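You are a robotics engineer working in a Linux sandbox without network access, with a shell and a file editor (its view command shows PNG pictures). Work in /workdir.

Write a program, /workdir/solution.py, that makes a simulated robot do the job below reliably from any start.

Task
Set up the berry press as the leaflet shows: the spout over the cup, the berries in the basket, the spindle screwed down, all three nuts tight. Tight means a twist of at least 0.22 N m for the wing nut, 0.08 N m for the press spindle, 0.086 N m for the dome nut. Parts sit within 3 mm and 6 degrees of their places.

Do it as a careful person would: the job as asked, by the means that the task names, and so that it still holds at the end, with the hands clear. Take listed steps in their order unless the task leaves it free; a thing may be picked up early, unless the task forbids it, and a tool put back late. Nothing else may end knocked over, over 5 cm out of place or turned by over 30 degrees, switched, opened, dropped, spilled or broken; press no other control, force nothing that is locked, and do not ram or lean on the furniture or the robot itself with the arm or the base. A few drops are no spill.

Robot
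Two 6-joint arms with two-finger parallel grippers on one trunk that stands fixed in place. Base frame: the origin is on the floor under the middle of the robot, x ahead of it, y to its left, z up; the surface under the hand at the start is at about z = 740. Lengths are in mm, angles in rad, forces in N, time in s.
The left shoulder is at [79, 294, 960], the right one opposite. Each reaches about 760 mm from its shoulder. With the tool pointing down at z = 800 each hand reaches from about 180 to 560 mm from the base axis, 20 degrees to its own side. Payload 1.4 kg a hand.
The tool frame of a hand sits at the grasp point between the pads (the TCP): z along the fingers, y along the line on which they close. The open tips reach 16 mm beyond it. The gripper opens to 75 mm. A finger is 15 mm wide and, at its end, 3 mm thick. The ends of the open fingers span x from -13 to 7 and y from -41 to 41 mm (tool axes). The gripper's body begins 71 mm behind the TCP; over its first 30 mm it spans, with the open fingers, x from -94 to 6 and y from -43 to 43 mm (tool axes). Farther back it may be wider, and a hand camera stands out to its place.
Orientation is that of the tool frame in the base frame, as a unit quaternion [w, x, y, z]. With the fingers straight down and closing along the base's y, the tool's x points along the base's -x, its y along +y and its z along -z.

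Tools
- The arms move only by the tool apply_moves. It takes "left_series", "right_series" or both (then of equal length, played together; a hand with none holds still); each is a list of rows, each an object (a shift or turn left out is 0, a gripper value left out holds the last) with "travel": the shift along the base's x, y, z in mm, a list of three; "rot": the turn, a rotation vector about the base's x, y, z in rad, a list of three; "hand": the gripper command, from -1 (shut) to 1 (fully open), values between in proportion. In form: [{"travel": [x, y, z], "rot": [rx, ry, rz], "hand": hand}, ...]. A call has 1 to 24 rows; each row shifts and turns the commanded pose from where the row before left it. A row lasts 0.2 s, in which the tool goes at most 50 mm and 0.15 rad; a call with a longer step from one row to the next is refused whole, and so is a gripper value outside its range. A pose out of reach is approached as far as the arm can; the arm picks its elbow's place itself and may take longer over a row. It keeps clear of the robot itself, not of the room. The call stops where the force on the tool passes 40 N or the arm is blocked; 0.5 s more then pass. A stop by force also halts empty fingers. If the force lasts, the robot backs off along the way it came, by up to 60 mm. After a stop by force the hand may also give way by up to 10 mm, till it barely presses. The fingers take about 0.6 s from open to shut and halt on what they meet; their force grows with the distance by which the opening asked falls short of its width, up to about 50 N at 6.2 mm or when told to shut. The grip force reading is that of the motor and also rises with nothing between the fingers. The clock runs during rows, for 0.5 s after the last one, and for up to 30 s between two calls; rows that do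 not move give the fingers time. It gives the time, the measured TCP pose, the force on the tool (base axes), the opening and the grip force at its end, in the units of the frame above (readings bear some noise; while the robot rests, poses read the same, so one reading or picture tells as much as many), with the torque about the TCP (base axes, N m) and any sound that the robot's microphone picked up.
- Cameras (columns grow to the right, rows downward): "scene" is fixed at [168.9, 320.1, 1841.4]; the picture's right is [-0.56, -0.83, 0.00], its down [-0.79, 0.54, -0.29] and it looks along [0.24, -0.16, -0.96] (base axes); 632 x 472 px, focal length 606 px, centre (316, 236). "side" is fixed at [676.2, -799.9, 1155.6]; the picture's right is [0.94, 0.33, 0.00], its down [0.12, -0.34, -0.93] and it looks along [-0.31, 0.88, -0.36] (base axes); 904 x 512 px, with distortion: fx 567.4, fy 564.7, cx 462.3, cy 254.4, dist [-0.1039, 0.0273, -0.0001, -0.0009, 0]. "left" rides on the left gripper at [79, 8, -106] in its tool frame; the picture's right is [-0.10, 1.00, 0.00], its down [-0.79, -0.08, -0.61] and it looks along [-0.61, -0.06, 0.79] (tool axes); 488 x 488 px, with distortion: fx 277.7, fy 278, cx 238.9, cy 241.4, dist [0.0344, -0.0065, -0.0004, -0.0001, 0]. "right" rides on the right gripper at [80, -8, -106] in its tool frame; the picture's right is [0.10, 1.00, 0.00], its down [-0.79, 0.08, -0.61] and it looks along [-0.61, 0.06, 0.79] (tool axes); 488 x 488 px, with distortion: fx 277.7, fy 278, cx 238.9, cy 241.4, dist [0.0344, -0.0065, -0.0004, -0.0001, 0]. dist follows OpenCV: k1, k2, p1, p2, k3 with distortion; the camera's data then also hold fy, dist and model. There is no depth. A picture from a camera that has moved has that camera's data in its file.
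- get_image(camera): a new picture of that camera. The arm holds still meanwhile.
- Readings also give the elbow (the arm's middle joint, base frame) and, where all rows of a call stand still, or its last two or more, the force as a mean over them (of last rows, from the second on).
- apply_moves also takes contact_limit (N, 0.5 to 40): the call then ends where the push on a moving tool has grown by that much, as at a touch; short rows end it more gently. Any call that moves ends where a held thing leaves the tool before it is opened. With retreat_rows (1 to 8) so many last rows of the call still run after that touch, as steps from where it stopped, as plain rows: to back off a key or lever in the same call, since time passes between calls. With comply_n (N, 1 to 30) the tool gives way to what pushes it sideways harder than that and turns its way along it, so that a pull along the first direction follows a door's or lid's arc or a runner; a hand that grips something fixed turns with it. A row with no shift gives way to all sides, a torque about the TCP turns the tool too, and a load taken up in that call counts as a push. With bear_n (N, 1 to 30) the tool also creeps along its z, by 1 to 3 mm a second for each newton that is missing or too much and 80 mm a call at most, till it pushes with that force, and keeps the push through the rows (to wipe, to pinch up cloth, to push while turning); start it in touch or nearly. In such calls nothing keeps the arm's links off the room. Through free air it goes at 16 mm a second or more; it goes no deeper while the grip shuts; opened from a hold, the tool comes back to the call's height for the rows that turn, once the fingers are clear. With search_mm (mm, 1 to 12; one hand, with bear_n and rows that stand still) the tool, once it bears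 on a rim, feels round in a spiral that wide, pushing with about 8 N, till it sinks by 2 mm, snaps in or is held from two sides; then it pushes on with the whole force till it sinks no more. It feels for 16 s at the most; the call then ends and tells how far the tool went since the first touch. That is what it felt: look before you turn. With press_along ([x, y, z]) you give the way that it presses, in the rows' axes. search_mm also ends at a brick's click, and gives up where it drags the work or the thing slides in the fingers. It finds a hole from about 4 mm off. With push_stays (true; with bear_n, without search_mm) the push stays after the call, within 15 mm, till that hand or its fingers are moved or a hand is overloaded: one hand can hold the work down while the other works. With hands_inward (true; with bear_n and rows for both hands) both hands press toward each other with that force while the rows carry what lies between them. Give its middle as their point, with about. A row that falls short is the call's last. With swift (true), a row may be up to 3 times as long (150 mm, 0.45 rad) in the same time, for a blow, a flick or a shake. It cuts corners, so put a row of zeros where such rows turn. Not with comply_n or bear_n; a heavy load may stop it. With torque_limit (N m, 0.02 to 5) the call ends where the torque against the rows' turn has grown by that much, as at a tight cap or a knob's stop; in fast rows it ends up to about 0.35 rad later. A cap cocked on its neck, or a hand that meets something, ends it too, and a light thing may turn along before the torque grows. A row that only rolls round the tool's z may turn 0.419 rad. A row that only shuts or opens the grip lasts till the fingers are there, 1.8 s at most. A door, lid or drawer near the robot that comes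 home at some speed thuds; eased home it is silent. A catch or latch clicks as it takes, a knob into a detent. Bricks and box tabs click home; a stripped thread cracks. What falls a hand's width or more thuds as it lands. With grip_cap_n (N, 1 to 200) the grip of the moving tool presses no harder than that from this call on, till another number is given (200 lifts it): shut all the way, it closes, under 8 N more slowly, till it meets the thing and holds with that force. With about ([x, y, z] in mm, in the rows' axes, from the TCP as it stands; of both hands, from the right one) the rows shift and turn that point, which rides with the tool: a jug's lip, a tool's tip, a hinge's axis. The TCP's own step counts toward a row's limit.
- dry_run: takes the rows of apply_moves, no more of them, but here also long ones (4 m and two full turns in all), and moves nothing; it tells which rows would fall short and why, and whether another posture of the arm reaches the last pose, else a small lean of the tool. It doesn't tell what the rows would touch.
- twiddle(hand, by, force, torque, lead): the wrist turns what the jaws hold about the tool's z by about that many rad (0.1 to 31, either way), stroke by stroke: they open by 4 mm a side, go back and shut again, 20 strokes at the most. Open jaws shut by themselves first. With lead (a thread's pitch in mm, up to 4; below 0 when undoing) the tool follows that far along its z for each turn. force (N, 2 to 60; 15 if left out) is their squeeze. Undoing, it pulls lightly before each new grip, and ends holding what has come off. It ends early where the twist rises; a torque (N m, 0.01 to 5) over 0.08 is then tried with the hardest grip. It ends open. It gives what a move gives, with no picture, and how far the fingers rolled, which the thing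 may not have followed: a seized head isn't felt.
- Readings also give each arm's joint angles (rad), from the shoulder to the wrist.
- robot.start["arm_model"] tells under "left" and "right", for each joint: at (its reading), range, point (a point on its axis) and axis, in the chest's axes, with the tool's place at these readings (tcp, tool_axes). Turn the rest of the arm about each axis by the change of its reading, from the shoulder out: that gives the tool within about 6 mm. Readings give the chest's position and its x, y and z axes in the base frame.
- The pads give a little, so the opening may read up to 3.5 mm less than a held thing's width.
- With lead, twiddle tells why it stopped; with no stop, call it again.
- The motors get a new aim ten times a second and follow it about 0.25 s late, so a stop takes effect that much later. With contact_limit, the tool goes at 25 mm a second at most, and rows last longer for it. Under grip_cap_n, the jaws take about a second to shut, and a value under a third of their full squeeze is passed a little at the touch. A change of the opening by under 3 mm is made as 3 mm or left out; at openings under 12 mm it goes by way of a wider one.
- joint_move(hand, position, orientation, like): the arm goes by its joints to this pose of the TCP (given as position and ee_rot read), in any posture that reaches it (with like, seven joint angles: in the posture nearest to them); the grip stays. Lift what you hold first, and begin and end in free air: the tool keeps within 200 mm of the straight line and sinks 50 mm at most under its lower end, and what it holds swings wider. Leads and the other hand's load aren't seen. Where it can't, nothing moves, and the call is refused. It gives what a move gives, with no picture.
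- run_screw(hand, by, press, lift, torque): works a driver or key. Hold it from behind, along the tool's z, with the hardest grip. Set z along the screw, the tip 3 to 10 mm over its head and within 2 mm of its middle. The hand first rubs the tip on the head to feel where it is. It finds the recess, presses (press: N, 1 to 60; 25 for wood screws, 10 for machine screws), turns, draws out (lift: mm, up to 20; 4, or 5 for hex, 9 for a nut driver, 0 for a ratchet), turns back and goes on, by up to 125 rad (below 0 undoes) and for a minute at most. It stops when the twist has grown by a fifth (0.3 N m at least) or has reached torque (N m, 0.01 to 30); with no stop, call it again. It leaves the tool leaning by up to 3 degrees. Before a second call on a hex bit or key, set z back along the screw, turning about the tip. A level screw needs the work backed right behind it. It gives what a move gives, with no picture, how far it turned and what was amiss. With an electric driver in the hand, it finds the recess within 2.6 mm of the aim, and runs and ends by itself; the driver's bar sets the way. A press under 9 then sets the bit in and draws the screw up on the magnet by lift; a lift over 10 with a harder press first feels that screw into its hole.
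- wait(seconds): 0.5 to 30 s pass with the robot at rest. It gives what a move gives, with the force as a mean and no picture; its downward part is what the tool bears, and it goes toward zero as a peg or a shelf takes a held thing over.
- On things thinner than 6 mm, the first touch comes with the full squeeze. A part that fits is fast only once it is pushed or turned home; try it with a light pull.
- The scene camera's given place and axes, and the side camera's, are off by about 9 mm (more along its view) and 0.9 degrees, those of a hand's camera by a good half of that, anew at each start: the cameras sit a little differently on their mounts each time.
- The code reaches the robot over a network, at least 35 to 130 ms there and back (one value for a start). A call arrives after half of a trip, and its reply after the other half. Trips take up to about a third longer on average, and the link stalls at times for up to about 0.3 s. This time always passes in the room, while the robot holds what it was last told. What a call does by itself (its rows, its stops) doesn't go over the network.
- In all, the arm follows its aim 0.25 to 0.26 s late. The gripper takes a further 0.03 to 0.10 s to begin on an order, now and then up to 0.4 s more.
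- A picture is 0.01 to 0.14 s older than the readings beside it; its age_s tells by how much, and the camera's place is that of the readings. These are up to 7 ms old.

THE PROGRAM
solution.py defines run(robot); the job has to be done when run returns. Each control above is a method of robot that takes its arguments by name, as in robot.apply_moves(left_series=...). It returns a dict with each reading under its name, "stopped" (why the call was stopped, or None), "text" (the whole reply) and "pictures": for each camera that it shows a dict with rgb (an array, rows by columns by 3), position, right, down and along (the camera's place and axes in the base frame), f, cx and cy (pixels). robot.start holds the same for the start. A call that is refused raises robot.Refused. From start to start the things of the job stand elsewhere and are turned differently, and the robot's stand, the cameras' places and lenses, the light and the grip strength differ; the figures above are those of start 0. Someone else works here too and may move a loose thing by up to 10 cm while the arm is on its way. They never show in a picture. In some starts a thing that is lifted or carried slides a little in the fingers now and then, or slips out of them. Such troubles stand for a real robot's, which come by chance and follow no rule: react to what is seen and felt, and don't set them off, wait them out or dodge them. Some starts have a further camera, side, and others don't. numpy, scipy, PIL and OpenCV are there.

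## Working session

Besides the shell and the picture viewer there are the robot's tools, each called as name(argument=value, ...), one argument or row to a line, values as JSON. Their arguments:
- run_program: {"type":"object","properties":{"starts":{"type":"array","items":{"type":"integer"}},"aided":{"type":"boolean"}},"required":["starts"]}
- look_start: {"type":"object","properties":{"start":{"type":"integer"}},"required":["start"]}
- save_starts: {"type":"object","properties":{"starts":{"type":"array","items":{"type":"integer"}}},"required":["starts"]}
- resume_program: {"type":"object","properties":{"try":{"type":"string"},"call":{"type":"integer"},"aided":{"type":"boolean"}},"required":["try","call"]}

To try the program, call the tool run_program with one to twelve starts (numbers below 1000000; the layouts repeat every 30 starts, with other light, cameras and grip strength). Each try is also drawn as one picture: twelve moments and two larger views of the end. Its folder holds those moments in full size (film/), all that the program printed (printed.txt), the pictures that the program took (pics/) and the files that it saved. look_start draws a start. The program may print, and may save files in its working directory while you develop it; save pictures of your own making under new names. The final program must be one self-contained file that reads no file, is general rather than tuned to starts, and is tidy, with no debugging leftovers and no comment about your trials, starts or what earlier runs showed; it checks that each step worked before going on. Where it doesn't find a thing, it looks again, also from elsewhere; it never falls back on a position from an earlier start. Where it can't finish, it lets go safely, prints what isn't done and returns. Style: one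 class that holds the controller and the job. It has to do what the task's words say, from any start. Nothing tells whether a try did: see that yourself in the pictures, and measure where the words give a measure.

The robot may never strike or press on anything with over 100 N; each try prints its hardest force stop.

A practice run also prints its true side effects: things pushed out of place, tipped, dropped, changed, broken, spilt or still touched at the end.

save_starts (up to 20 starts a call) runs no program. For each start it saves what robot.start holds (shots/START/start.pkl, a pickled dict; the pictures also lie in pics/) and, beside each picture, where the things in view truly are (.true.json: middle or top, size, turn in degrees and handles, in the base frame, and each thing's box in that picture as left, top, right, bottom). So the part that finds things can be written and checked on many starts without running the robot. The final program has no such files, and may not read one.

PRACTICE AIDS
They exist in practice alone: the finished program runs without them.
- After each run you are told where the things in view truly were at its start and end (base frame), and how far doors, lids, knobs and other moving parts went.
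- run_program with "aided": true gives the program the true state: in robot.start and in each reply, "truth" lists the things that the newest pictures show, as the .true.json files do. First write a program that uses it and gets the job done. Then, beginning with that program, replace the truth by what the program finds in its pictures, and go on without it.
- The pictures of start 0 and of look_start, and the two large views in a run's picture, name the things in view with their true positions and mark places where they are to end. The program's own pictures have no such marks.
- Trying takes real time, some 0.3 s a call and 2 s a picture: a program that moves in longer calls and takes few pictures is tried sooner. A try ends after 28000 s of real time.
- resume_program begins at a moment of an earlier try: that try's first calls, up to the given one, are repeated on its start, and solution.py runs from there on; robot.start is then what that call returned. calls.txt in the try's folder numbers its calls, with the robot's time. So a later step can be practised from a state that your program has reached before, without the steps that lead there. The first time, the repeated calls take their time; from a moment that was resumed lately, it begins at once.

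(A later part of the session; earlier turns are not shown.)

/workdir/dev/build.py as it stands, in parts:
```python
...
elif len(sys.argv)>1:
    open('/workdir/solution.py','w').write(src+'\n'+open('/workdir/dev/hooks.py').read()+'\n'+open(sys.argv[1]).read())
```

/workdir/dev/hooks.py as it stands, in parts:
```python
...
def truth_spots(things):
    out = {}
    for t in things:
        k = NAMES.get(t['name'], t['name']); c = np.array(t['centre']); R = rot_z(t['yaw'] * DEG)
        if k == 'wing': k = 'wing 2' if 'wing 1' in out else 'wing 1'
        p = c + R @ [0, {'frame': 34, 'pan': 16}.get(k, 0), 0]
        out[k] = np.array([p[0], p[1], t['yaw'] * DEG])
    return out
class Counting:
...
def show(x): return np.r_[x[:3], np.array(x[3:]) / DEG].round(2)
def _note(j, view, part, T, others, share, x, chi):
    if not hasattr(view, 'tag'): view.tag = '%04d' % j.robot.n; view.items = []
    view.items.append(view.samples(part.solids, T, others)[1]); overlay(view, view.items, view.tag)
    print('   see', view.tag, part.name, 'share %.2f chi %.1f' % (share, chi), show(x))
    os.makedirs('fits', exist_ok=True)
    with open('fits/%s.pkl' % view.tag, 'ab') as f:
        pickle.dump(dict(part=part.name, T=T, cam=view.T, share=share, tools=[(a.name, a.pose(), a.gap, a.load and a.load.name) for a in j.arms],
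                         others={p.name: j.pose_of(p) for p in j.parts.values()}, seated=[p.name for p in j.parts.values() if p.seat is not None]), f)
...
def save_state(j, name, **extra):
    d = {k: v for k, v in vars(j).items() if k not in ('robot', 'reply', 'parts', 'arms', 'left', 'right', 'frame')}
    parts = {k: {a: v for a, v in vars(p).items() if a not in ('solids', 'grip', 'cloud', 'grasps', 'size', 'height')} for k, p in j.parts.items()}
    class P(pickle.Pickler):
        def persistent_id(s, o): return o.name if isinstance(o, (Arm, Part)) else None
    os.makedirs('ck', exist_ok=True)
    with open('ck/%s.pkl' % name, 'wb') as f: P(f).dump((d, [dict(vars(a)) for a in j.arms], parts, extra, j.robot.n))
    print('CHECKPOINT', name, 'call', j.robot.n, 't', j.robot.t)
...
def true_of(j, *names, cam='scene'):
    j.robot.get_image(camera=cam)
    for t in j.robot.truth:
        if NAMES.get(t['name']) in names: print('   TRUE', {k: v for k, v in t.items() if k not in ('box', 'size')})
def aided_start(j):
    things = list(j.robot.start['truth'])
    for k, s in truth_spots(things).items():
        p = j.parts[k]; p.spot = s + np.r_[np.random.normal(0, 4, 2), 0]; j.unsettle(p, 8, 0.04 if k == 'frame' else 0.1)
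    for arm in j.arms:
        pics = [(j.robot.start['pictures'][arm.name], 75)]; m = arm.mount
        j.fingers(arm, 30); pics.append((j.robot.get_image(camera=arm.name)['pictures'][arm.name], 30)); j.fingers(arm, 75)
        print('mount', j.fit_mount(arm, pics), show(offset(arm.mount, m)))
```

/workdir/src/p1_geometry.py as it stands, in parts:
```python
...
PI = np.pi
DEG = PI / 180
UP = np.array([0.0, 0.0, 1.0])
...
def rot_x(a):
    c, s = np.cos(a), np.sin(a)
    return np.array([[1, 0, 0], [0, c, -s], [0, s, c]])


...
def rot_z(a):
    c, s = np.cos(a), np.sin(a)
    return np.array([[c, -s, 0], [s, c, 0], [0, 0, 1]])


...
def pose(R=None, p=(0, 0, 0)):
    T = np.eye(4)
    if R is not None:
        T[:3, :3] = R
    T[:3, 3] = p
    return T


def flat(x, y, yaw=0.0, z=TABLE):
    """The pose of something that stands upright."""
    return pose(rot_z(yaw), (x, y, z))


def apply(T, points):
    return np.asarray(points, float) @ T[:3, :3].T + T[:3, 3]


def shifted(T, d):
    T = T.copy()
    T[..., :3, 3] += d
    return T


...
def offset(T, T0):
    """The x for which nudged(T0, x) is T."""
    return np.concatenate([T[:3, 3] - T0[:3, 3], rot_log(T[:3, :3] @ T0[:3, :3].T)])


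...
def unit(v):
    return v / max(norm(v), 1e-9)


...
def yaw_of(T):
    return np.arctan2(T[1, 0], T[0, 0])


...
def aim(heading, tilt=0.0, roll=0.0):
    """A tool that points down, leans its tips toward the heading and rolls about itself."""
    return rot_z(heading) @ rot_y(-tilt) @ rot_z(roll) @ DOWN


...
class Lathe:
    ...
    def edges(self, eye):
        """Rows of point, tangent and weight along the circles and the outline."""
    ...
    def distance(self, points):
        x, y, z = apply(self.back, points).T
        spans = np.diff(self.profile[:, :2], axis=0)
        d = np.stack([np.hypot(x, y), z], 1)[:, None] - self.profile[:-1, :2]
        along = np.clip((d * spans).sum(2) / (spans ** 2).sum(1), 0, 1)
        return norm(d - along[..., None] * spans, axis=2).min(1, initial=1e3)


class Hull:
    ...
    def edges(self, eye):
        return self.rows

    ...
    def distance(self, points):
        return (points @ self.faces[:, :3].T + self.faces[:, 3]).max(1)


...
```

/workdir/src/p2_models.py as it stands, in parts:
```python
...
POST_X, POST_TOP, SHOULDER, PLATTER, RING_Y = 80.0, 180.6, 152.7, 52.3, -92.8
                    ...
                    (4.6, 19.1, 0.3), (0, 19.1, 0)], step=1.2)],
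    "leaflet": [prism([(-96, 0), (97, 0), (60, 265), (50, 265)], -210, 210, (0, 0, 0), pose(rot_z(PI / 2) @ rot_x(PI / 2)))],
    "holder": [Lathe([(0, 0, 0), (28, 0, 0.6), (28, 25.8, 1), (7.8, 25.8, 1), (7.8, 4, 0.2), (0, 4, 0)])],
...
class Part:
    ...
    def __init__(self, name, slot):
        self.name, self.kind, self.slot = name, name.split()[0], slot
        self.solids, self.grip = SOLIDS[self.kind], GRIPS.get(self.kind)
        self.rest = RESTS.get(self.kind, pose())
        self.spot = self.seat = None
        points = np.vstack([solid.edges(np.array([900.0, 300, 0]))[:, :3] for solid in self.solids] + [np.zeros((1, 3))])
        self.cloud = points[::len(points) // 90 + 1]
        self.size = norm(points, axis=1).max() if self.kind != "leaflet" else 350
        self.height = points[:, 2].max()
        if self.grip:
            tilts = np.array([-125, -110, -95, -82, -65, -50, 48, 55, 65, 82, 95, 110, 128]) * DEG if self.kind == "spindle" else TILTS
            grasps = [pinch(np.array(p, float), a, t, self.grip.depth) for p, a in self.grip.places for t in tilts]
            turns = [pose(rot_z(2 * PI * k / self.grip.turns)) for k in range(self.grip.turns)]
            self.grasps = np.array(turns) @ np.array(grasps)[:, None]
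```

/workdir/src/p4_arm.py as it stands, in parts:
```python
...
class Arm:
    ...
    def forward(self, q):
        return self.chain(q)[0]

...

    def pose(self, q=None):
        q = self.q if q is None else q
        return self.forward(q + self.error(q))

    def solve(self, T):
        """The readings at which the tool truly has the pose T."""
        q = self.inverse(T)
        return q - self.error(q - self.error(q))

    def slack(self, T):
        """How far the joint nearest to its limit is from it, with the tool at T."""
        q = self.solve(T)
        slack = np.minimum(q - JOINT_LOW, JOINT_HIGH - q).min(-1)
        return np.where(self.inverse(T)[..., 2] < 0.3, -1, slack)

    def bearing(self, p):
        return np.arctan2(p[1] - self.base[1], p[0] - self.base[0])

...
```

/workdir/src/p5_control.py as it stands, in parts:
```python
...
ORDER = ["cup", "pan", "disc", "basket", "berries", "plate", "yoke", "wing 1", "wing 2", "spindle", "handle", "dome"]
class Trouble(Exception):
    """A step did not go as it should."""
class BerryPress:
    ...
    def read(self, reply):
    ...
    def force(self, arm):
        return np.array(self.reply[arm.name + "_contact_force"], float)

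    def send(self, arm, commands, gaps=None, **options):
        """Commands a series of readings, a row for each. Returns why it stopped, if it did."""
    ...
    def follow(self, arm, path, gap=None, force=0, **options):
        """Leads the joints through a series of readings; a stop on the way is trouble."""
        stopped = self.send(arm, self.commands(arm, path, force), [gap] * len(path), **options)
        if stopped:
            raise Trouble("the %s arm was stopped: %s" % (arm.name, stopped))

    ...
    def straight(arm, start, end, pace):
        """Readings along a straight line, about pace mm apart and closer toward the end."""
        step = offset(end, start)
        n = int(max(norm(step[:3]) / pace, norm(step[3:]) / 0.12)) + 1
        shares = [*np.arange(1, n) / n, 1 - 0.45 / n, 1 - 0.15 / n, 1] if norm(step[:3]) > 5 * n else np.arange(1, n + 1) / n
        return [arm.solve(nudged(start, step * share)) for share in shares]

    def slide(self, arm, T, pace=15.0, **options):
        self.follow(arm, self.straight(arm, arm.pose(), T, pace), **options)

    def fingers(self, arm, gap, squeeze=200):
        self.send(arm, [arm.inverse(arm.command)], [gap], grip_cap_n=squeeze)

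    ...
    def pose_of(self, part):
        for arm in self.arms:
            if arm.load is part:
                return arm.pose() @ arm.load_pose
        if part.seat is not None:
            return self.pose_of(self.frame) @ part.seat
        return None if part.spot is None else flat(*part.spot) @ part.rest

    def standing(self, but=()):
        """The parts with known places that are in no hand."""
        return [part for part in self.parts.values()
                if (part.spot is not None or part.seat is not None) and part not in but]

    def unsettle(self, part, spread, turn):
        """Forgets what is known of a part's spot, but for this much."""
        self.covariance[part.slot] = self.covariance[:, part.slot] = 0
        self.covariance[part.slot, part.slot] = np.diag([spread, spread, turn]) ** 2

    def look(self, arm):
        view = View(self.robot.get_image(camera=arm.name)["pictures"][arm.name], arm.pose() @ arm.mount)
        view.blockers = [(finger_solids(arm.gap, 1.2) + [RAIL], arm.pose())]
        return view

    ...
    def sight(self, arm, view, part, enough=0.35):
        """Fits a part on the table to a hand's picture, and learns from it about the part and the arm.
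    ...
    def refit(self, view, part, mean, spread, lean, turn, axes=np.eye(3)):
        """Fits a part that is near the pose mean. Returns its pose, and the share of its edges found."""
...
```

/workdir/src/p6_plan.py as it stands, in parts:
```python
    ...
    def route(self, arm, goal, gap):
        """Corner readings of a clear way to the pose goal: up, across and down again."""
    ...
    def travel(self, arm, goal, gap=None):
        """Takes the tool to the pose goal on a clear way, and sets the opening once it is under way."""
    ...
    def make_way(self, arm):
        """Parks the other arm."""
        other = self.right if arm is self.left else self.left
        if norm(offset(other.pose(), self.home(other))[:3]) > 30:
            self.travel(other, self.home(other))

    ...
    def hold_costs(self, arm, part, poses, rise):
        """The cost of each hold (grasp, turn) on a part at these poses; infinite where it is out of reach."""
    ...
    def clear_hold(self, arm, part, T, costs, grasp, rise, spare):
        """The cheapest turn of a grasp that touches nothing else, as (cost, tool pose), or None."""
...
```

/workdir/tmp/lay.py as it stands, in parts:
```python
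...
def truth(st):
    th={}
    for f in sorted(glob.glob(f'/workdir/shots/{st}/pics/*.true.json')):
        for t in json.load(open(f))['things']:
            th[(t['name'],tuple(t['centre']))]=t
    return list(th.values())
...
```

```bash
cd /workdir; sed -i 's/arm\.pose()/arm.tool()/g; s/other\.pose()/other.tool()/g; s/a\.pose()/a.tool()/g' src/p5_control.py src/p6_plan.py dev/hooks.py; sed -i 's/    def pose(self, q=None):/    def tool(self, q=None):/' src/p4_arm.py
python3 - <<'E'
s=open('src/p2_models.py').read()
s=s.replace("-210, 210, (0, 0, 0), pose(rot_z(PI / 2) @ rot_x(PI / 2)))","-210, 210, (1, 1, 1), pose(rot_z(PI / 2) @ rot_x(PI / 2)), 12)")
s=s.replace('''points = np.vstack([solid.edges(np.array([900.0, 300, 0]))[:, :3] for solid in self.solids] + [np.zeros((1, 3))])
        self.cloud = points[::len(points) // 90 + 1]
        self.size = norm(points, axis=1).max() if self.kind != "leaflet" else 350
        self.height = points[:, 2].max()
''','''self.points = np.vstack([solid.edges(np.array([900.0, 300, 0]))[:, :3] for solid in self.solids])
        self.cloud = self.points[::len(self.points) // 90 + 1]
        self.size = norm(self.points, axis=1).max()
''')
s+='''
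    def footprint(self, T):
        """The corners of the outline that the part has from above at the pose T."""
        return cv2.convexHull(apply(T, self.points)[:, :2].astype(np.float32))[:, 0].astype(float)

    def lift(self):
        """How far above its hold the hand hovers on the table."""
        return 45.0 if self.rest[2, 2] < 0.9 else max(45.0, self.points[:, 2].max() - self.grip.places[0][0][2] + 35)
'''
open('src/p2_models.py','w').write(s)
s=open('src/p1_geometry.py').read()
s+='''

def outside(corners, points):
    """How far points of the plane lie outside the convex outline with these corners."""
    sides = ConvexHull(corners).equations
    return (points @ sides[:, :2].T + sides[:, 2]).max(-1)
'''
open('src/p1_geometry.py','w').write(s)
s=open('dev/hooks.py').read()
s=s.replace("'size', 'height')","'size', 'points')")
s=s.replace("    for arm in j.arms:\n        pics","    j.area = np.vstack([p.footprint(j.pose_of(p)) for p in j.standing()])\n    for arm in j.arms:\n        pics")
open('dev/hooks.py','w').write(s)
E
cat >> src/p6_plan.py <<'E'

    def clear_holds(self, arm, part, poses, rise, spare):
        """For each grasp its least cost at any of the poses, and the (part's pose, tool's pose) of that."""
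        costs = self.hold_costs(arm, part, poses, rise)
        least, holds = np.full(len(part.grasps), np.inf), {}
        for grasp in range(len(least)):
            for i in np.argsort(costs[:, grasp].min(1)):
                if costs[i, grasp].min() < least[grasp]:
                    option = self.clear_hold(arm, part, poses[i], costs[i], grasp, rise, spare)
                    if option and option[0] < least[grasp]:
                        least[grasp], holds[grasp] = option[0], (poses[i], option[1])
        return least, holds

    def free_spots(self, part, keep_out=()):
        """Poses at which a part may be put down on the table, and a cost for each."""
        turns = part.grip.turns if part.rest[2, 2] > 0.9 else 1
        yaws = np.arange(0, 2 * PI / turns - 1e-6, 30 * DEG)
        grid = np.array([(x, y) for x in range(200, 640, 30) for y in range(-480, 481, 30)], float)
        taken = [other.footprint(self.pose_of(other)) for other in self.standing([part])] + list(keep_out)
        poses, costs = [], []
        for yaw in yaws:
            corners = part.footprint(pose(rot_z(yaw)) @ part.rest)
            ring = np.vstack([corners[::len(corners) // 12 + 1], np.linspace(corners[0], corners[len(corners) // 2], 7)])
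            points = grid[:, None] + ring
            free = np.min([outside(outline, points).min(1) for outline in taken], 0)
            for i in np.flatnonzero((free > 18) & (outside(self.area, points).max(1) < -5)):
                poses.append(flat(*grid[i], yaw) @ part.rest)
                costs.append(60 / min(free[i], 70) + norm(grid[i] - part.spot[:2]) / 400)
        some = np.argsort(costs)[::len(costs) * len(part.grasps[0]) * len(part.grasps) // 150000 + 1]
        return np.array(poses)[some], np.array(costs)[some]

    def plan_carry(self, part, ends, keep_out=()):
        """The first leg of the cheapest way to an end: arm, grasp, part's pose, tool's pose, whether it's the last.

        ends gives for each arm the cost and the hold of each grasp at the end of the way.
        """
        lift, spare = part.lift(), part.grip.spare
        takes = {arm: self.clear_holds(arm, part, [self.pose_of(part)], lift, spare) for arm in self.arms}
        legs = [(takes[arm][0][grasp] + ends[arm][0][grasp], arm, grasp, None)
                for arm in self.arms for grasp in takes[arm][1] if grasp in ends[arm][1]]
        if not legs or min(leg[0] for leg in legs) > RELAY_COST:
            spots, spot_costs = self.free_spots(part, keep_out)
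            costs = {arm: self.hold_costs(arm, part, spots, lift) for arm in self.arms}
            holds = np.array([costs[arm].min(2) for arm in self.arms])
            onward = np.array([ends[arm][0] for arm in self.arms])[:, None]
            for _ in range(3):
                rest = (holds + onward).min((0, 2)) + spot_costs + RELAY_COST
                onward = np.minimum(onward, (holds + rest[:, None]).min(1, keepdims=True))
            totals = np.array([takes[arm][0] for arm in self.arms])[:, None] + holds + rest[:, None]
            for i, spot, grasp in zip(*np.unravel_index(np.argsort(totals, None)[:150], totals.shape)):
                if np.isfinite(totals[i, spot, grasp]):
                    legs.append((totals[i, spot, grasp], self.arms[i], grasp, spot))
        for _, arm, grasp, spot in sorted(legs, key=lambda leg: leg[0]):
            take = inv(self.pose_of(part)) @ takes[arm][1][grasp][1]
            if spot is None:
                return arm, take, *ends[arm][1][grasp], True
            option = self.clear_hold(arm, part, spots[spot], costs[arm][spot], grasp, lift, spare)
            if option:
                return arm, take, spots[spot], option[1], False
        raise Trouble("no hand can carry the " + part.name)
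E
sed -i 's/^ORDER = /RELAY_COST = 9\nORDER = /' src/p5_control.py
cat > src/p7_handle.py <<'E'

    # ------------------------------------------------------------ taking and putting down

    def take(self, arm, part, grasp):
        """Takes a part from the table; grasp is the tool's pose in the part's frame."""
        grip, lift = part.grip, part.lift() * UP
        self.make_way(arm)
        for _ in range(3):
            self.travel(arm, shifted(self.pose_of(part) @ grasp, lift), min(grip.width + grip.spare, 75))
            self.unsettle(part, 10, 0.15)
            T = self.sight(arm, self.look(arm), part)
            if T is None:
                raise Trouble("the %s is not where it was" % part.name)
            miss = offset(shifted(T @ grasp, lift), arm.tool())
            if norm(miss[:2]) < 12 and norm(miss[3:]) < 0.2:
                break
        path = self.straight(arm, arm.tool(), shifted(T @ grasp, 0.6 * lift), 15)
        self.follow(arm, path + self.straight(arm, shifted(T @ grasp, 0.6 * lift), T @ grasp, 9))
        print("   at grasp", show(offset(arm.tool(), T @ grasp)))
        self.fingers(arm, 0, grip.force)
        print("   gap", arm.gap, show(offset(arm.tool(), T @ grasp)), self.force(arm))
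        if not grip.width - 5 < arm.gap < grip.width + 4 or arm.gap < 0.8:
            self.fingers(arm, min(grip.width + grip.spare, 75))
            self.slide(arm, shifted(arm.tool(), lift))
            raise Trouble("the fingers missed the " + part.name)
        held = inv(arm.tool()) @ T
        arm.load, arm.load_pose, part.spot = part, shifted(held, (0, -(held @ grasp)[1, 3], 0)), None
        self.slide(arm, shifted(arm.tool(), 0.5 * lift))

    def feel_load(self, arm, view):
        """Finds from a picture how the load sits between the fingers."""
        part, tool = arm.load, arm.tool()
        across = unit(tool[:3, 1] * (1, 1, 0))
        axes = np.transpose([np.cross(across, UP), across, UP])
        turn = 0.02 if part.grip.turns < 24 else 0.001
        T, share = self.refit(view, part, tool @ arm.load_pose, (2, 0.7, 1.2), 0.02, turn, axes)
        arm.load_pose = inv(tool) @ T
        return share

    def let_go(self, arm, spare, rise):
        """Opens the fingers and lifts the hand off. Returns the pose at which the part was left."""
        part, T = arm.load, self.pose_of(arm.load)
        arm.load = None
        self.send(arm, [arm.q], [min(part.grip.width + spare, 75)], grip_cap_n=200)
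        self.slide(arm, shifted(arm.tool(), rise * UP))
        return T

    def put_down(self, arm, T, tool):
        """Sets the load on the table at the pose T, with the tool at about this pose."""
        part = arm.load
        T = tool @ inv(part.grasps[0, 0]) if False else T
        self.travel(arm, shifted(tool, 18 * UP))
        self.feel_load(arm, self.look(arm))
        now = self.pose_of(part)
        spot = np.array([*T[:2, 3], yaw_of(now @ inv(part.rest))])
        spot[:2] = (T @ inv(part.rest))[:2, 3]
        goal = flat(*spot) @ part.rest @ inv(arm.load_pose)
        self.slide(arm, shifted(goal, -4 * UP), 6)
        print("   put", show(offset(arm.tool(), goal)), self.force(arm))
        left = self.let_go(arm, part.grip.spare, part.lift()) @ inv(part.rest)
        part.spot = np.array([*left[:2, 3], yaw_of(left)])
        self.unsettle(part, 5, 0.1)

    # ------------------------------------------------------------ fitting

    def seat_for(self, part):
        """Where in the frame a part is to end, and how far above that it first meets what takes it."""
        on = {"disc": ("pan", 4.2, 6.8), "basket": ("disc", 0, 9.2), "berries": ("disc", 9.2, 58),
              "plate": ("basket", 50.5, 16.5), "spindle": ("yoke", -14, 34.2), "handle": ("spindle", 56.1, 17.9),
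              "dome": ("handle", 10, 7.9)}
        if part.name in on:
            below, height, entry = on[part.name]
            return pose(p=self.parts[below].seat[:3, 3] + height * UP), entry
        p, entry = {"cup": ((0, RING_Y, 12), 3.5), "pan": ((0, 0, PLATTER), 6.3),
                    "yoke": ((0, 0, SHOULDER), POST_TOP - SHOULDER),
                    "wing 1": ((-POST_X, 0, SHOULDER + 15.5), 12.4), "wing 2": ((POST_X, 0, SHOULDER + 15.5), 12.4)}[part.name]
        return pose(p=p), entry

    def fetch(self, part):
        """Takes a part, by way of the table where need be, and returns the arm and the part's goal in the frame."""
        seat, entry = self.seat_for(part)
        low = entry - {"berries": 24, "wing": 3, "spindle": 3, "dome": 3}.get(part.kind, entry)
        free = part.kind in ("wing", "handle")
        for _ in range(5):
            frame = self.pose_of(self.frame)
            yaws = np.arange(0, 2 * PI / part.grip.turns - 1e-6, 15 * DEG) if free else [0]
            poses = [frame @ seat @ pose(rot_z(yaw), low * UP) for yaw in yaws]
            ends = {arm: self.clear_holds(arm, part, poses, entry - low + 15, 9) for arm in self.arms}
            arm, grasp, T, tool, last = self.plan_carry(part, ends)
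            print("PLAN", part.name, arm.name, "last" if last else T[:3, 3], "lean %.0f" % (np.arctan2(-tool[2, 0], -tool[2, 2]) / DEG), arm.solve(tool), self.robot.t)
            self.take(arm, part, grasp)
            if last:
                return arm, shifted(inv(frame) @ tool @ inv(grasp), -low * UP), entry
            self.put_down(arm, T, tool)
        raise Trouble("the %s could not be brought to the frame" % part.name)

    def line_up(self, arm, goal, height):
        """Hovers with the load this high over its goal in the frame. Returns the tool's pose for the goal."""
        tool = self.pose_of(self.frame) @ goal @ inv(arm.load_pose)
        self.travel(arm, shifted(tool, (height + 6) * UP))
        for _ in range(3):
            view = self.look(arm)
            frame = self.sight(arm, view, self.frame, 0.25)
            self.feel_load(arm, view)
            tool = (self.pose_of(self.frame) if frame is None else frame) @ goal @ inv(arm.load_pose)
            miss = offset(shifted(tool, height * UP), arm.tool())
            print("   line up", show(miss))
            if norm(miss[:2]) < 2.5 and norm(miss[3:]) < 0.025 and abs(miss[2]) < 9:
                break
            self.slide(arm, shifted(tool, height * UP), 3)
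        return tool
E
cat > dev/t_a.py <<'E'
def run(robot):
    robot = Counting(robot); j = BerryPress(robot); aided_start(j); F = j.frame
    for arm in j.arms:
        j.make_way(arm); p = j.pose_of(F)[:3, 3]; b = arm.bearing(p)
        for r, t, h in ((60, 15, 0), (90, 15, 45), (90, 15, -45)):
            d = min(arm.distance(p) - r, 390)
            T = pose(aim(b + h * DEG, t * DEG), arm.base + d * rot_z(b)[:, 0] + 15 * UP)
            if arm.slack(T) < 0.02: print('no reach'); continue
            j.travel(arm, T); j.sight(arm, j.look(arm), F); print(arm.errors / DEG, F.spot)
    save_state(j, 'cal')
    for name in ORDER[:7]:
        part = j.parts[name]
        arm, goal, entry = j.fetch(part)
        tool = j.line_up(arm, goal, entry + 9)
        save_state(j, name, goal=goal, entry=entry, tool=tool, arm=arm)
        low = entry - 24 if name == 'berries' else 0
        first = max(low - 3, entry - 7)
        j.slide(arm, shifted(tool, first * UP), 4.5); print('   first', show(offset(arm.tool(), tool)), 'entry', entry, j.force(arm))
        if offset(arm.tool(), tool)[2] > entry - 2:
            r = j.read(robot.apply_moves(**{arm.name + '_series': [{}] * 2}, bear_n=3, search_mm=4, press_along=[0, 0, -1])); arm.command = arm.forward(arm.q)
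            print('   SEARCH', r['text'][:600].replace('\n', ' | '), robot.t); print('   ', show(offset(arm.tool(), tool)))
        if offset(arm.tool(), tool)[2] > low + 1:
            j.slide(arm, shifted(tool, (low - 4) * UP), 6); print('   second', show(offset(arm.tool(), tool)), j.force(arm))
        j.let_go(arm, 9, 45); part.seat = goal
        view = j.look(arm); frame = j.sight(arm, view, F, 0.25); frame = j.pose_of(F) if frame is None else frame
        T, share = j.refit(view, part, frame @ goal, (1.5, 1.5, 1), 0.015, 0.02 if part.grip.turns < 24 else 0.001)
        part.seat = inv(frame) @ T; print('   SEAT', show(offset(part.seat, goal))); true_of(j, name, 'frame', cam=arm.name)
        save_state(j, name + '_done')
E
python3 dev/build.py dev/t_a.py; cat > tmp/dry.py <<'E'
import sys,pickle,time; sys.path.insert(0,'/workdir/dev'); sys.path.insert(0,'/workdir/tmp')
import os; os.makedirs('/workdir/tmp/w',exist_ok=True); os.chdir('/workdir/tmp/w')
out=sys.stdout
exec(open('/workdir/dev/core.py').read()); exec(open('/workdir/dev/hooks.py').read()); sys.stdout=out
from lay import truth
class Fake:
    def __init__(s,st): s.start=pickle.load(open('/workdir/shots/%d/start.pkl'%st,'rb')); s.n=0; s.t=0
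def world(st):
    j=BerryPress(Fake(st))
    for k,s in truth_spots(truth(st)).items(): j.parts[k].spot=s
    j.area=np.vstack([p.footprint(j.pose_of(p)) for p in j.standing()])
    return j
E
cat > tmp/t1.py <<'E'
exec(open('/workdir/tmp/dry.py').read())
j=world(3)
for name in ORDER:
    part=j.parts[name]; t=time.time()
    seat, entry = j.seat_for(part)
    low = entry - {"berries": 24, "wing": 3, "spindle": 3, "dome": 3}.get(part.kind, entry)
    for _ in range(4):
        frame = j.pose_of(j.frame)
        yaws = np.arange(0, 2 * PI / part.grip.turns - 1e-6, 15 * DEG) if part.kind in('wing','handle') else [0]
        poses = [frame @ seat @ pose(rot_z(yaw), low * UP) for yaw in yaws]
        ends = {arm: j.clear_holds(arm, part, poses, entry - low + 15, 9) for arm in j.arms}
        try: arm, grasp, T, tool, last = j.plan_carry(part, ends)
        except Trouble as e: print(e,[len(ends[a][1]) for a in j.arms]); break
        print(name, arm.name, "last" if last else T[:3, 3], "lean %.0f" % (np.arctan2(-tool[2, 0], -tool[2, 2]) / DEG), arm.solve(tool),[len(ends[a][1]) for a in j.arms], '%.1fs'%(time.time()-t))
        t=time.time(); arm.gap=60; c=j.route(arm,shifted(j.pose_of(part)@grasp,45*UP),60); print('   route',len(c),'%.2f'%(time.time()-t))
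        if last: break
        L=T@inv(part.rest); part.spot=np.r_[L[:2,3],yaw_of(L)]
    part.seat=seat; part.spot=None
E
python3 tmp/t1.py
```

```text
cup left last lean 15 [ 0.84  0.73  1.62  0.59  1.39 -0.77] [8, 8] 0.3s
   route 8 0.03
pan left last lean 15 [0.58 0.35 2.08 0.52 1.76 0.77] [71, 45] 0.4s
   route 8 0.03
disc left last lean 15 [ 0.66  0.46  1.91  0.56  1.4  -0.68] [7, 7] 0.4s
   route 8 0.03
basket left last lean 15 [0.67 0.38 1.87 0.63 1.66 0.34] [8, 7] 0.2s
   route 7 0.02
berries left last lean 15 [0.67 0.34 1.81 0.72 1.59 0.09] [6, 6] 0.2s
   route 7 0.02
plate right last lean 15 [ 0.91  0.74  1.19  0.94  1.55 -0.09] [8, 8] 0.3s
   route 7 0.02
yoke right last lean 15 [0.97 0.7  1.12 1.17 1.79 1.  ] [40, 38] 0.1s
   route 8 0.03
wing 1 right last lean 15 [1.06 0.54 1.29 1.04 1.59 0.06] [8, 8] 0.1s
   route 8 0.03
wing 2 left last lean 25 [ 0.56  0.38  1.55  0.77  1.56 -0.02] [8, 5] 0.1s
   route 8 0.03
spindle right [ 320.  -217.   746.5] lean 46 [ 0.14  0.43  2.45  0.11  0.77 -1.37] [6, 8] 1.4s
   route 8 0.03
spindle right last lean 65 [ 1.08  0.15  2.12 -0.19  2.11  0.28] [6, 8] 0.1s
   route 8 0.03
handle left last lean 35 [ 0.68 -0.03  2.03  0.53  1.63  0.09] [8, 6] 0.1s
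   route 8 0.03
dome right last lean 25 [ 0.9   0.52  1.21  0.96  1.53 -0.09] [8, 6] 0.2s
   route 8 0.03
```

run_program(
  starts=[3,33],
  aided=true,
)

```text
start 3: the program crashed; ended at 111 s after 66 calls; force stops 0; side effects: none; picture: runs/014_start3/film.png
truly, at the start (base frame, mm): berry press frame middle [349.0, 38.0, 830.0], turned -3.0 degrees; enamel juice cup middle [533.0, 85.0, 757.0], turned -149.0 degrees; spouted juice pan middle [486.0, 301.0, 750.0], turned -91.0 degrees; grooved drain disc middle [346.0, 197.0, 745.0], turned 151.0 degrees; perforated press basket middle [282.0, 436.0, 774.0], turned -135.0 degrees; muslin berry parcel middle [468.0, 419.0, 761.0], turned -73.0 degrees; pressing plate middle [450.0, -276.0, 756.0], turned 24.0 degrees; press yoke middle [547.0, -153.0, 750.0], turned 107.0 degrees; cross handle middle [637.0, 37.0, 745.0], turned 99.0 degrees; wing nut middle [590.0, -360.0, 750.0], turned 31.0 degrees; wing nut middle [252.0, -229.0, 750.0], turned -120.0 degrees; press spindle middle [680.0, -113.0, 751.0], turned 18.0 degrees; dome nut middle [378.0, -286.0, 750.0], turned 36.0 degrees; spindle holder middle [445.0, -110.0, 753.0], turned -90.0 degrees; leaflet middle [723.0, 338.0, 873.0], turned -89.0 degrees
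truly, at the end (base frame, mm): berry press frame middle [349.0, 38.0, 830.0], turned -3.0 degrees; enamel juice cup middle [344.0, -20.0, 769.0], turned 176.0 degrees; spouted juice pan middle [319.0, 65.0, 807.0], turned -31.0 degrees; grooved drain disc middle [350.0, 206.0, 745.0], turned 154.0 degrees; perforated press basket middle [282.0, 436.0, 774.0], turned -135.0 degrees; muslin berry parcel middle [468.0, 419.0, 761.0], turned -73.0 degrees; pressing plate middle [450.0, -276.0, 756.0], turned 24.0 degrees; press yoke middle [547.0, -153.0, 750.0], turned 107.0 degrees; cross handle middle [637.0, 37.0, 745.0], turned 99.0 degrees; wing nut middle [590.0, -360.0, 750.0], turned 31.0 degrees; wing nut middle [252.0, -229.0, 750.0], turned -120.0 degrees; press spindle middle [680.0, -113.0, 751.0], turned 18.0 degrees; dome nut middle [378.0, -286.0, 750.0], turned 36.0 degrees; spindle holder middle [445.0, -110.0, 753.0], turned -90.0 degrees; leaflet middle [723.0, 338.0, 873.0], turned -89.0 degrees
Traceback (most recent call last):
  File "solution.py", line 1182, in run
    arm, goal, entry = j.fetch(part)
                       ~~~~~~~^^^^^^
  File "solution.py", line 1073, in fetch
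    self.take(arm, part, grasp)
    ~~~~~~~~~^^^^^^^^^^^^^^^^^^
  File "solution.py", line 1007, in take
    raise Trouble("the fingers missed the " + part.name)
<run_path>.Trouble: the fingers missed the disc

start 33: the program crashed; ended at 142 s after 76 calls; force stops 1, the hardest at 46 N; side effects: bp basket is still touched; picture: runs/014_start33/film.png
truly, at the start (base frame, mm): berry press frame middle [349.0, 38.0, 830.0], turned -3.0 degrees; enamel juice cup middle [533.0, 85.0, 757.0], turned -149.0 degrees; spouted juice pan middle [486.0, 301.0, 750.0], turned -91.0 degrees; grooved drain disc middle [346.0, 197.0, 745.0], turned 151.0 degrees; perforated press basket middle [282.0, 436.0, 774.0], turned -135.0 degrees; muslin berry parcel middle [468.0, 419.0, 761.0], turned -73.0 degrees; pressing plate middle [450.0, -276.0, 756.0], turned 24.0 degrees; press yoke middle [547.0, -153.0, 750.0], turned 107.0 degrees; cross handle middle [637.0, 37.0, 745.0], turned 99.0 degrees; wing nut middle [590.0, -360.0, 750.0], turned 31.0 degrees; wing nut middle [252.0, -229.0, 750.0], turned -120.0 degrees; press spindle middle [680.0, -113.0, 751.0], turned 18.0 degrees; dome nut middle [378.0, -286.0, 750.0], turned 36.0 degrees; spindle holder middle [445.0, -110.0, 753.0], turned -90.0 degrees; leaflet middle [723.0, 338.0, 873.0], turned -89.0 degrees
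truly, at the end (base frame, mm): berry press frame middle [349.0, 38.0, 830.0], turned -3.0 degrees; enamel juice cup middle [346.0, -19.0, 769.0], turned 173.0 degrees; spouted juice pan middle [332.0, 60.0, 806.0], turned -11.0 degrees; grooved drain disc middle [350.0, 79.0, 808.0], turned 96.0 degrees; perforated press basket middle [290.0, 427.0, 784.0], turned -137.0 degrees; muslin berry parcel middle [468.0, 419.0, 761.0], turned -73.0 degrees; pressing plate middle [450.0, -276.0, 756.0], turned 24.0 degrees; press yoke middle [547.0, -153.0, 750.0], turned 107.0 degrees; cross handle middle [637.0, 37.0, 745.0], turned 99.0 degrees; wing nut middle [590.0, -360.0, 750.0], turned 31.0 degrees; wing nut middle [252.0, -229.0, 750.0], turned -120.0 degrees; press spindle middle [680.0, -113.0, 751.0], turned 18.0 degrees; dome nut middle [378.0, -286.0, 750.0], turned 36.0 degrees; spindle holder middle [445.0, -110.0, 753.0], turned -90.0 degrees; leaflet middle [723.0, 338.0, 873.0], turned -89.0 degrees
Traceback (most recent call last):
  File "solution.py", line 1182, in run
    arm, goal, entry = j.fetch(part)
                       ~~~~~~~^^^^^^
  File "solution.py", line 1073, in fetch
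    self.take(arm, part, grasp)
    ~~~~~~~~~^^^^^^^^^^^^^^^^^^
  File "solution.py", line 1000, in take
    self.follow(arm, path + self.straight(arm, shifted(T @ grasp, 0.6 * lift), T @ grasp, 9))
    ~~~~~~~~~~~^^^^^^^^^^^^^^^^^^^^^^^^^^^^^^^^^^^^^^^^^^^^^^^^^^^^^^^^^^^^^^^^^^^^^^^^^^^^^^
  File "solution.py", line 672, in follow
    raise Trouble("the %s arm was stopped: %s" % (arm.name, stopped))
<run_path>.Trouble: the left arm was stopped: stopped in row 7 (left hand): the force on the tool passed its limit at 46 N (the readings are from after the stop); the commanded pose is now the measured one
```

```bash
cd /workdir; cat runs/014_start3/out.txt | cut -c1-260; tail -5 runs/014_start3/printed.txt
```

```text
mount 0.8304487891575295 [-0.41  2.45  1.61 -0.13 -0.34  0.4 ]
mount 0.9562346403171972 [-3.96  2.7   8.11  0.31 -0.35  0.  ]
   see 0009 frame share 0.66 chi 1.3 [ 9.56  1.3   1.05  1.27 -1.85 -0.84]
[-0.68 -0.04  0.04  0.63 -1.94  0.92  0.6   0.01  0.01 -0.  ] [347.78  69.9   -0.05]
   see 0011 frame share 0.67 chi 0.8 [ 2.54  0.07  0.41  0.04 -0.42  0.12]
[-0.89 -0.02  0.01  0.72 -2.27  0.16  0.6   0.    0.    0.03] [347.74  69.99  -0.06]
   see 0013 frame share 0.66 chi 1.1 [ 0.81  1.3   0.1   0.11  0.07 -0.02]
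[-0.94 -0.02  0.04  0.65 -2.36 -0.15  0.6   0.    0.   -0.02] [348.11  70.03  -0.06]
   see 0016 frame share 0.63 chi 1.2 [-0.74  2.87 -1.23  0.89  1.26 -2.86]
[ 0.65 -0.22  0.06  0.11  0.86 -2.57  0.57  0.01  0.   -0.  ] [348.85  70.85  -0.06]
   see 0018 frame share 0.65 chi 2.4 [ 1.8  -3.02 -0.58 -0.37  0.05 -0.05]
[ 0.59 -0.15 -0.03  0.01  0.65 -3.08  0.59 -0.    0.01 -0.06] [350.07  71.3   -0.05]
   see 0020 frame share 0.62 chi 0.8 [-0.2   1.82  0.08  0.16 -0.07  0.07]
[ 0.48 -0.12 -0.09  0.1   0.61 -3.29  0.59 -0.01 -0.   -0.1 ] [350.32  71.27  -0.05]
CHECKPOINT cal call 20 t 28.2
PLAN cup left last lean 15 [ 0.86  0.73  1.62  0.58  1.43 -0.77] 28.2
   see 0023 cup share 0.68 chi 1.0 [-2.04  5.84 -2.67  0.18  0.24 -0.14]
   at grasp [0.18 0.64 1.03 0.08 0.01 0.02]
   gap 45.8 [-1.37  1.42 -2.65  0.22  0.09  0.04] [-3.2  1.5  0.9]
   see 0028 frame share 0.71 chi 1.8 [-1.3  -1.75  0.39 -0.23 -0.02  0.08]
   see 0028 cup share 0.47 chi 0.0 [ 0.08 -0.19  0.83 -0.49  0.16 -0.  ]
   line up [ 0.09 -0.2  -7.3   0.34 -0.08  0.28]
CHECKPOINT cup call 28 t 45.3
   first [-0.88  0.21  2.16 -0.32 -0.19  0.07] entry 3.5 [0.5 1.6 5.1]
   SEARCH time_s: 64.1 | left_position: [345.4, -18.9, 779.2] | left_ee_rot: [0.135, 0.724, 0.672, -0.077] | left_contact_force: [-1.1, 1.6, 5.1] | left_mean force: [-0.07, -0.16, 4.75] | left_moment: [-0.04, 0.05, -0.02] | left_finger_gap: 45.5 | left_grasp_f
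    [ 0.29  2.64  1.12 -3.49 -2.45  0.11]
   second [-0.12  1.42 -0.31  0.16  0.27 -0.06] [-2.8  3.3  8.2]
   see 0034 frame share 0.69 chi 1.2 [ 0.98 -0.43  0.51 -0.18 -0.02  0.19]
   see 0034 cup share 0.45 chi 0.0 [-2.05 -1.86  1.6   0.19 -0.2   0.  ]
   SEAT [-1.95 -1.97  1.6   0.19 -0.19 -0.  ]
   TRUE {'name': 'berry press frame', 'centre': [349.0, 38.0, 830.0], 'yaw': -3.0, 'tilt': 0, 'foot_top_z': [740.0, 921.0]}
   TRUE {'name': 'enamel juice cup', 'centre': [342.0, -21.0, 772.0], 'yaw': 173.0, 'tilt': 8, 'foot_top_z': [750.0, 793.0]}
CHECKPOINT cup_done call 35 t 68.2
PLAN pan left last lean 15 [0.6  0.35 2.08 0.51 1.8  0.77] 68.2
   see 0037 pan share 0.51 chi 1.8 [-7.4  -2.88 -1.06 -0.11 -0.04 -1.93]
   see 0039 pan share 0.66 chi 7.2 [-0.46 -2.03 -2.36  0.49  0.21  0.99]
   see 0041 pan share 0.67 chi 5.5 [-0.67  0.45 -2.13  0.38  0.24  0.09]
   at grasp [-9.56 17.24 -3.97  3.13  3.37 -0.19]
   gap 4.0 [-9.27 17.45 -2.9   3.3   3.28  0.14] [-1.3  0.2  7.1]
   see 0046 frame share 0.54 chi 6.1 [-2.96 -1.2  -0.14 -0.08  0.08 -0.04]
   see 0046 pan share 0.12 chi 0.0 [-2.97 -0.74 -0.61  0.3  -0.92  0.02]
   line up [  5.07 -16.6    3.12   3.35  -0.99  -0.15]
   see 0048 frame share 0.56 chi 4.1 [-1.79 -0.99 -0.29 -0.03 -0.07 -0.03]
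   see 0048 pan share 0.15 chi 0.0 [-1.68 -0.46 -0.4   0.15 -0.36  0.01]
   line up [  6.53 -15.38   5.66   4.69  -2.07   0.43]
   see 0050 frame share 0.56 chi 2.0 [-1.18 -0.67 -0.31  0.   -0.06 -0.1 ]
   see 0050 pan share 0.15 chi 0.0 [-2.8  -0.56 -0.79  0.49 -0.75  0.29]
   line up [  9.44 -14.3    7.23   4.52  -1.73   0.33]
CHECKPOINT pan call 51 t 94.0
   first [-9.31 10.   -0.82 -6.45  3.33 -0.59] entry 6.3 [-3.3  2.  11.1]
   see 0055 frame share 0.59 chi 2.1 [ 0.16  1.48 -0.75  0.1   0.13  0.28]
   see 0055 pan share 0.12 chi 0.0 [-1.04 -0.47 -0.25  0.27 -0.02 -0.71]
   SEAT [-1.02 -0.51 -0.25  0.27 -0.01 -0.71]
   TRUE {'name': 'berry press frame', 'centre': [349.0, 38.0, 830.0], 'yaw': -3.0, 'tilt': 0, 'foot_top_z': [740.0, 921.0]}
   TRUE {'name': 'spouted juice pan', 'centre': [319.0, 65.0, 807.0], 'yaw': -31.0, 'tilt': 5, 'foot_top_z': [790.0, 824.0]}
CHECKPOINT pan_done call 56 t 98.5
PLAN disc left last lean 15 [ 0.69  0.46  1.92  0.54  1.45 -0.68] 98.5
   see 0058 disc share 0.62 chi 2.7 [-3.66 -4.97 -1.34  0.13  0.33 -0.15]
   see 0060 disc share 0.64 chi 1.4 [-1.18  0.44 -1.    0.11  0.23 -0.09]
   see 0062 disc share 0.65 chi 0.7 [-0.78  0.45 -0.7   0.07  0.15 -0.04]
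   at grasp [-8.98 16.82 -0.55 -1.77  4.49  0.13]
   gap 46.5 [-10.06  16.19  -0.77  -2.12   4.98  -0.37] [-4.3  1.9 20.6]
    self.take(arm, part, grasp)
    ~~~~~~~~~^^^^^^^^^^^^^^^^^^
  File "solution.py", line 1007, in take
    raise Trouble("the fingers missed the " + part.name)
<run_path>.Trouble: the fingers missed the disc
```

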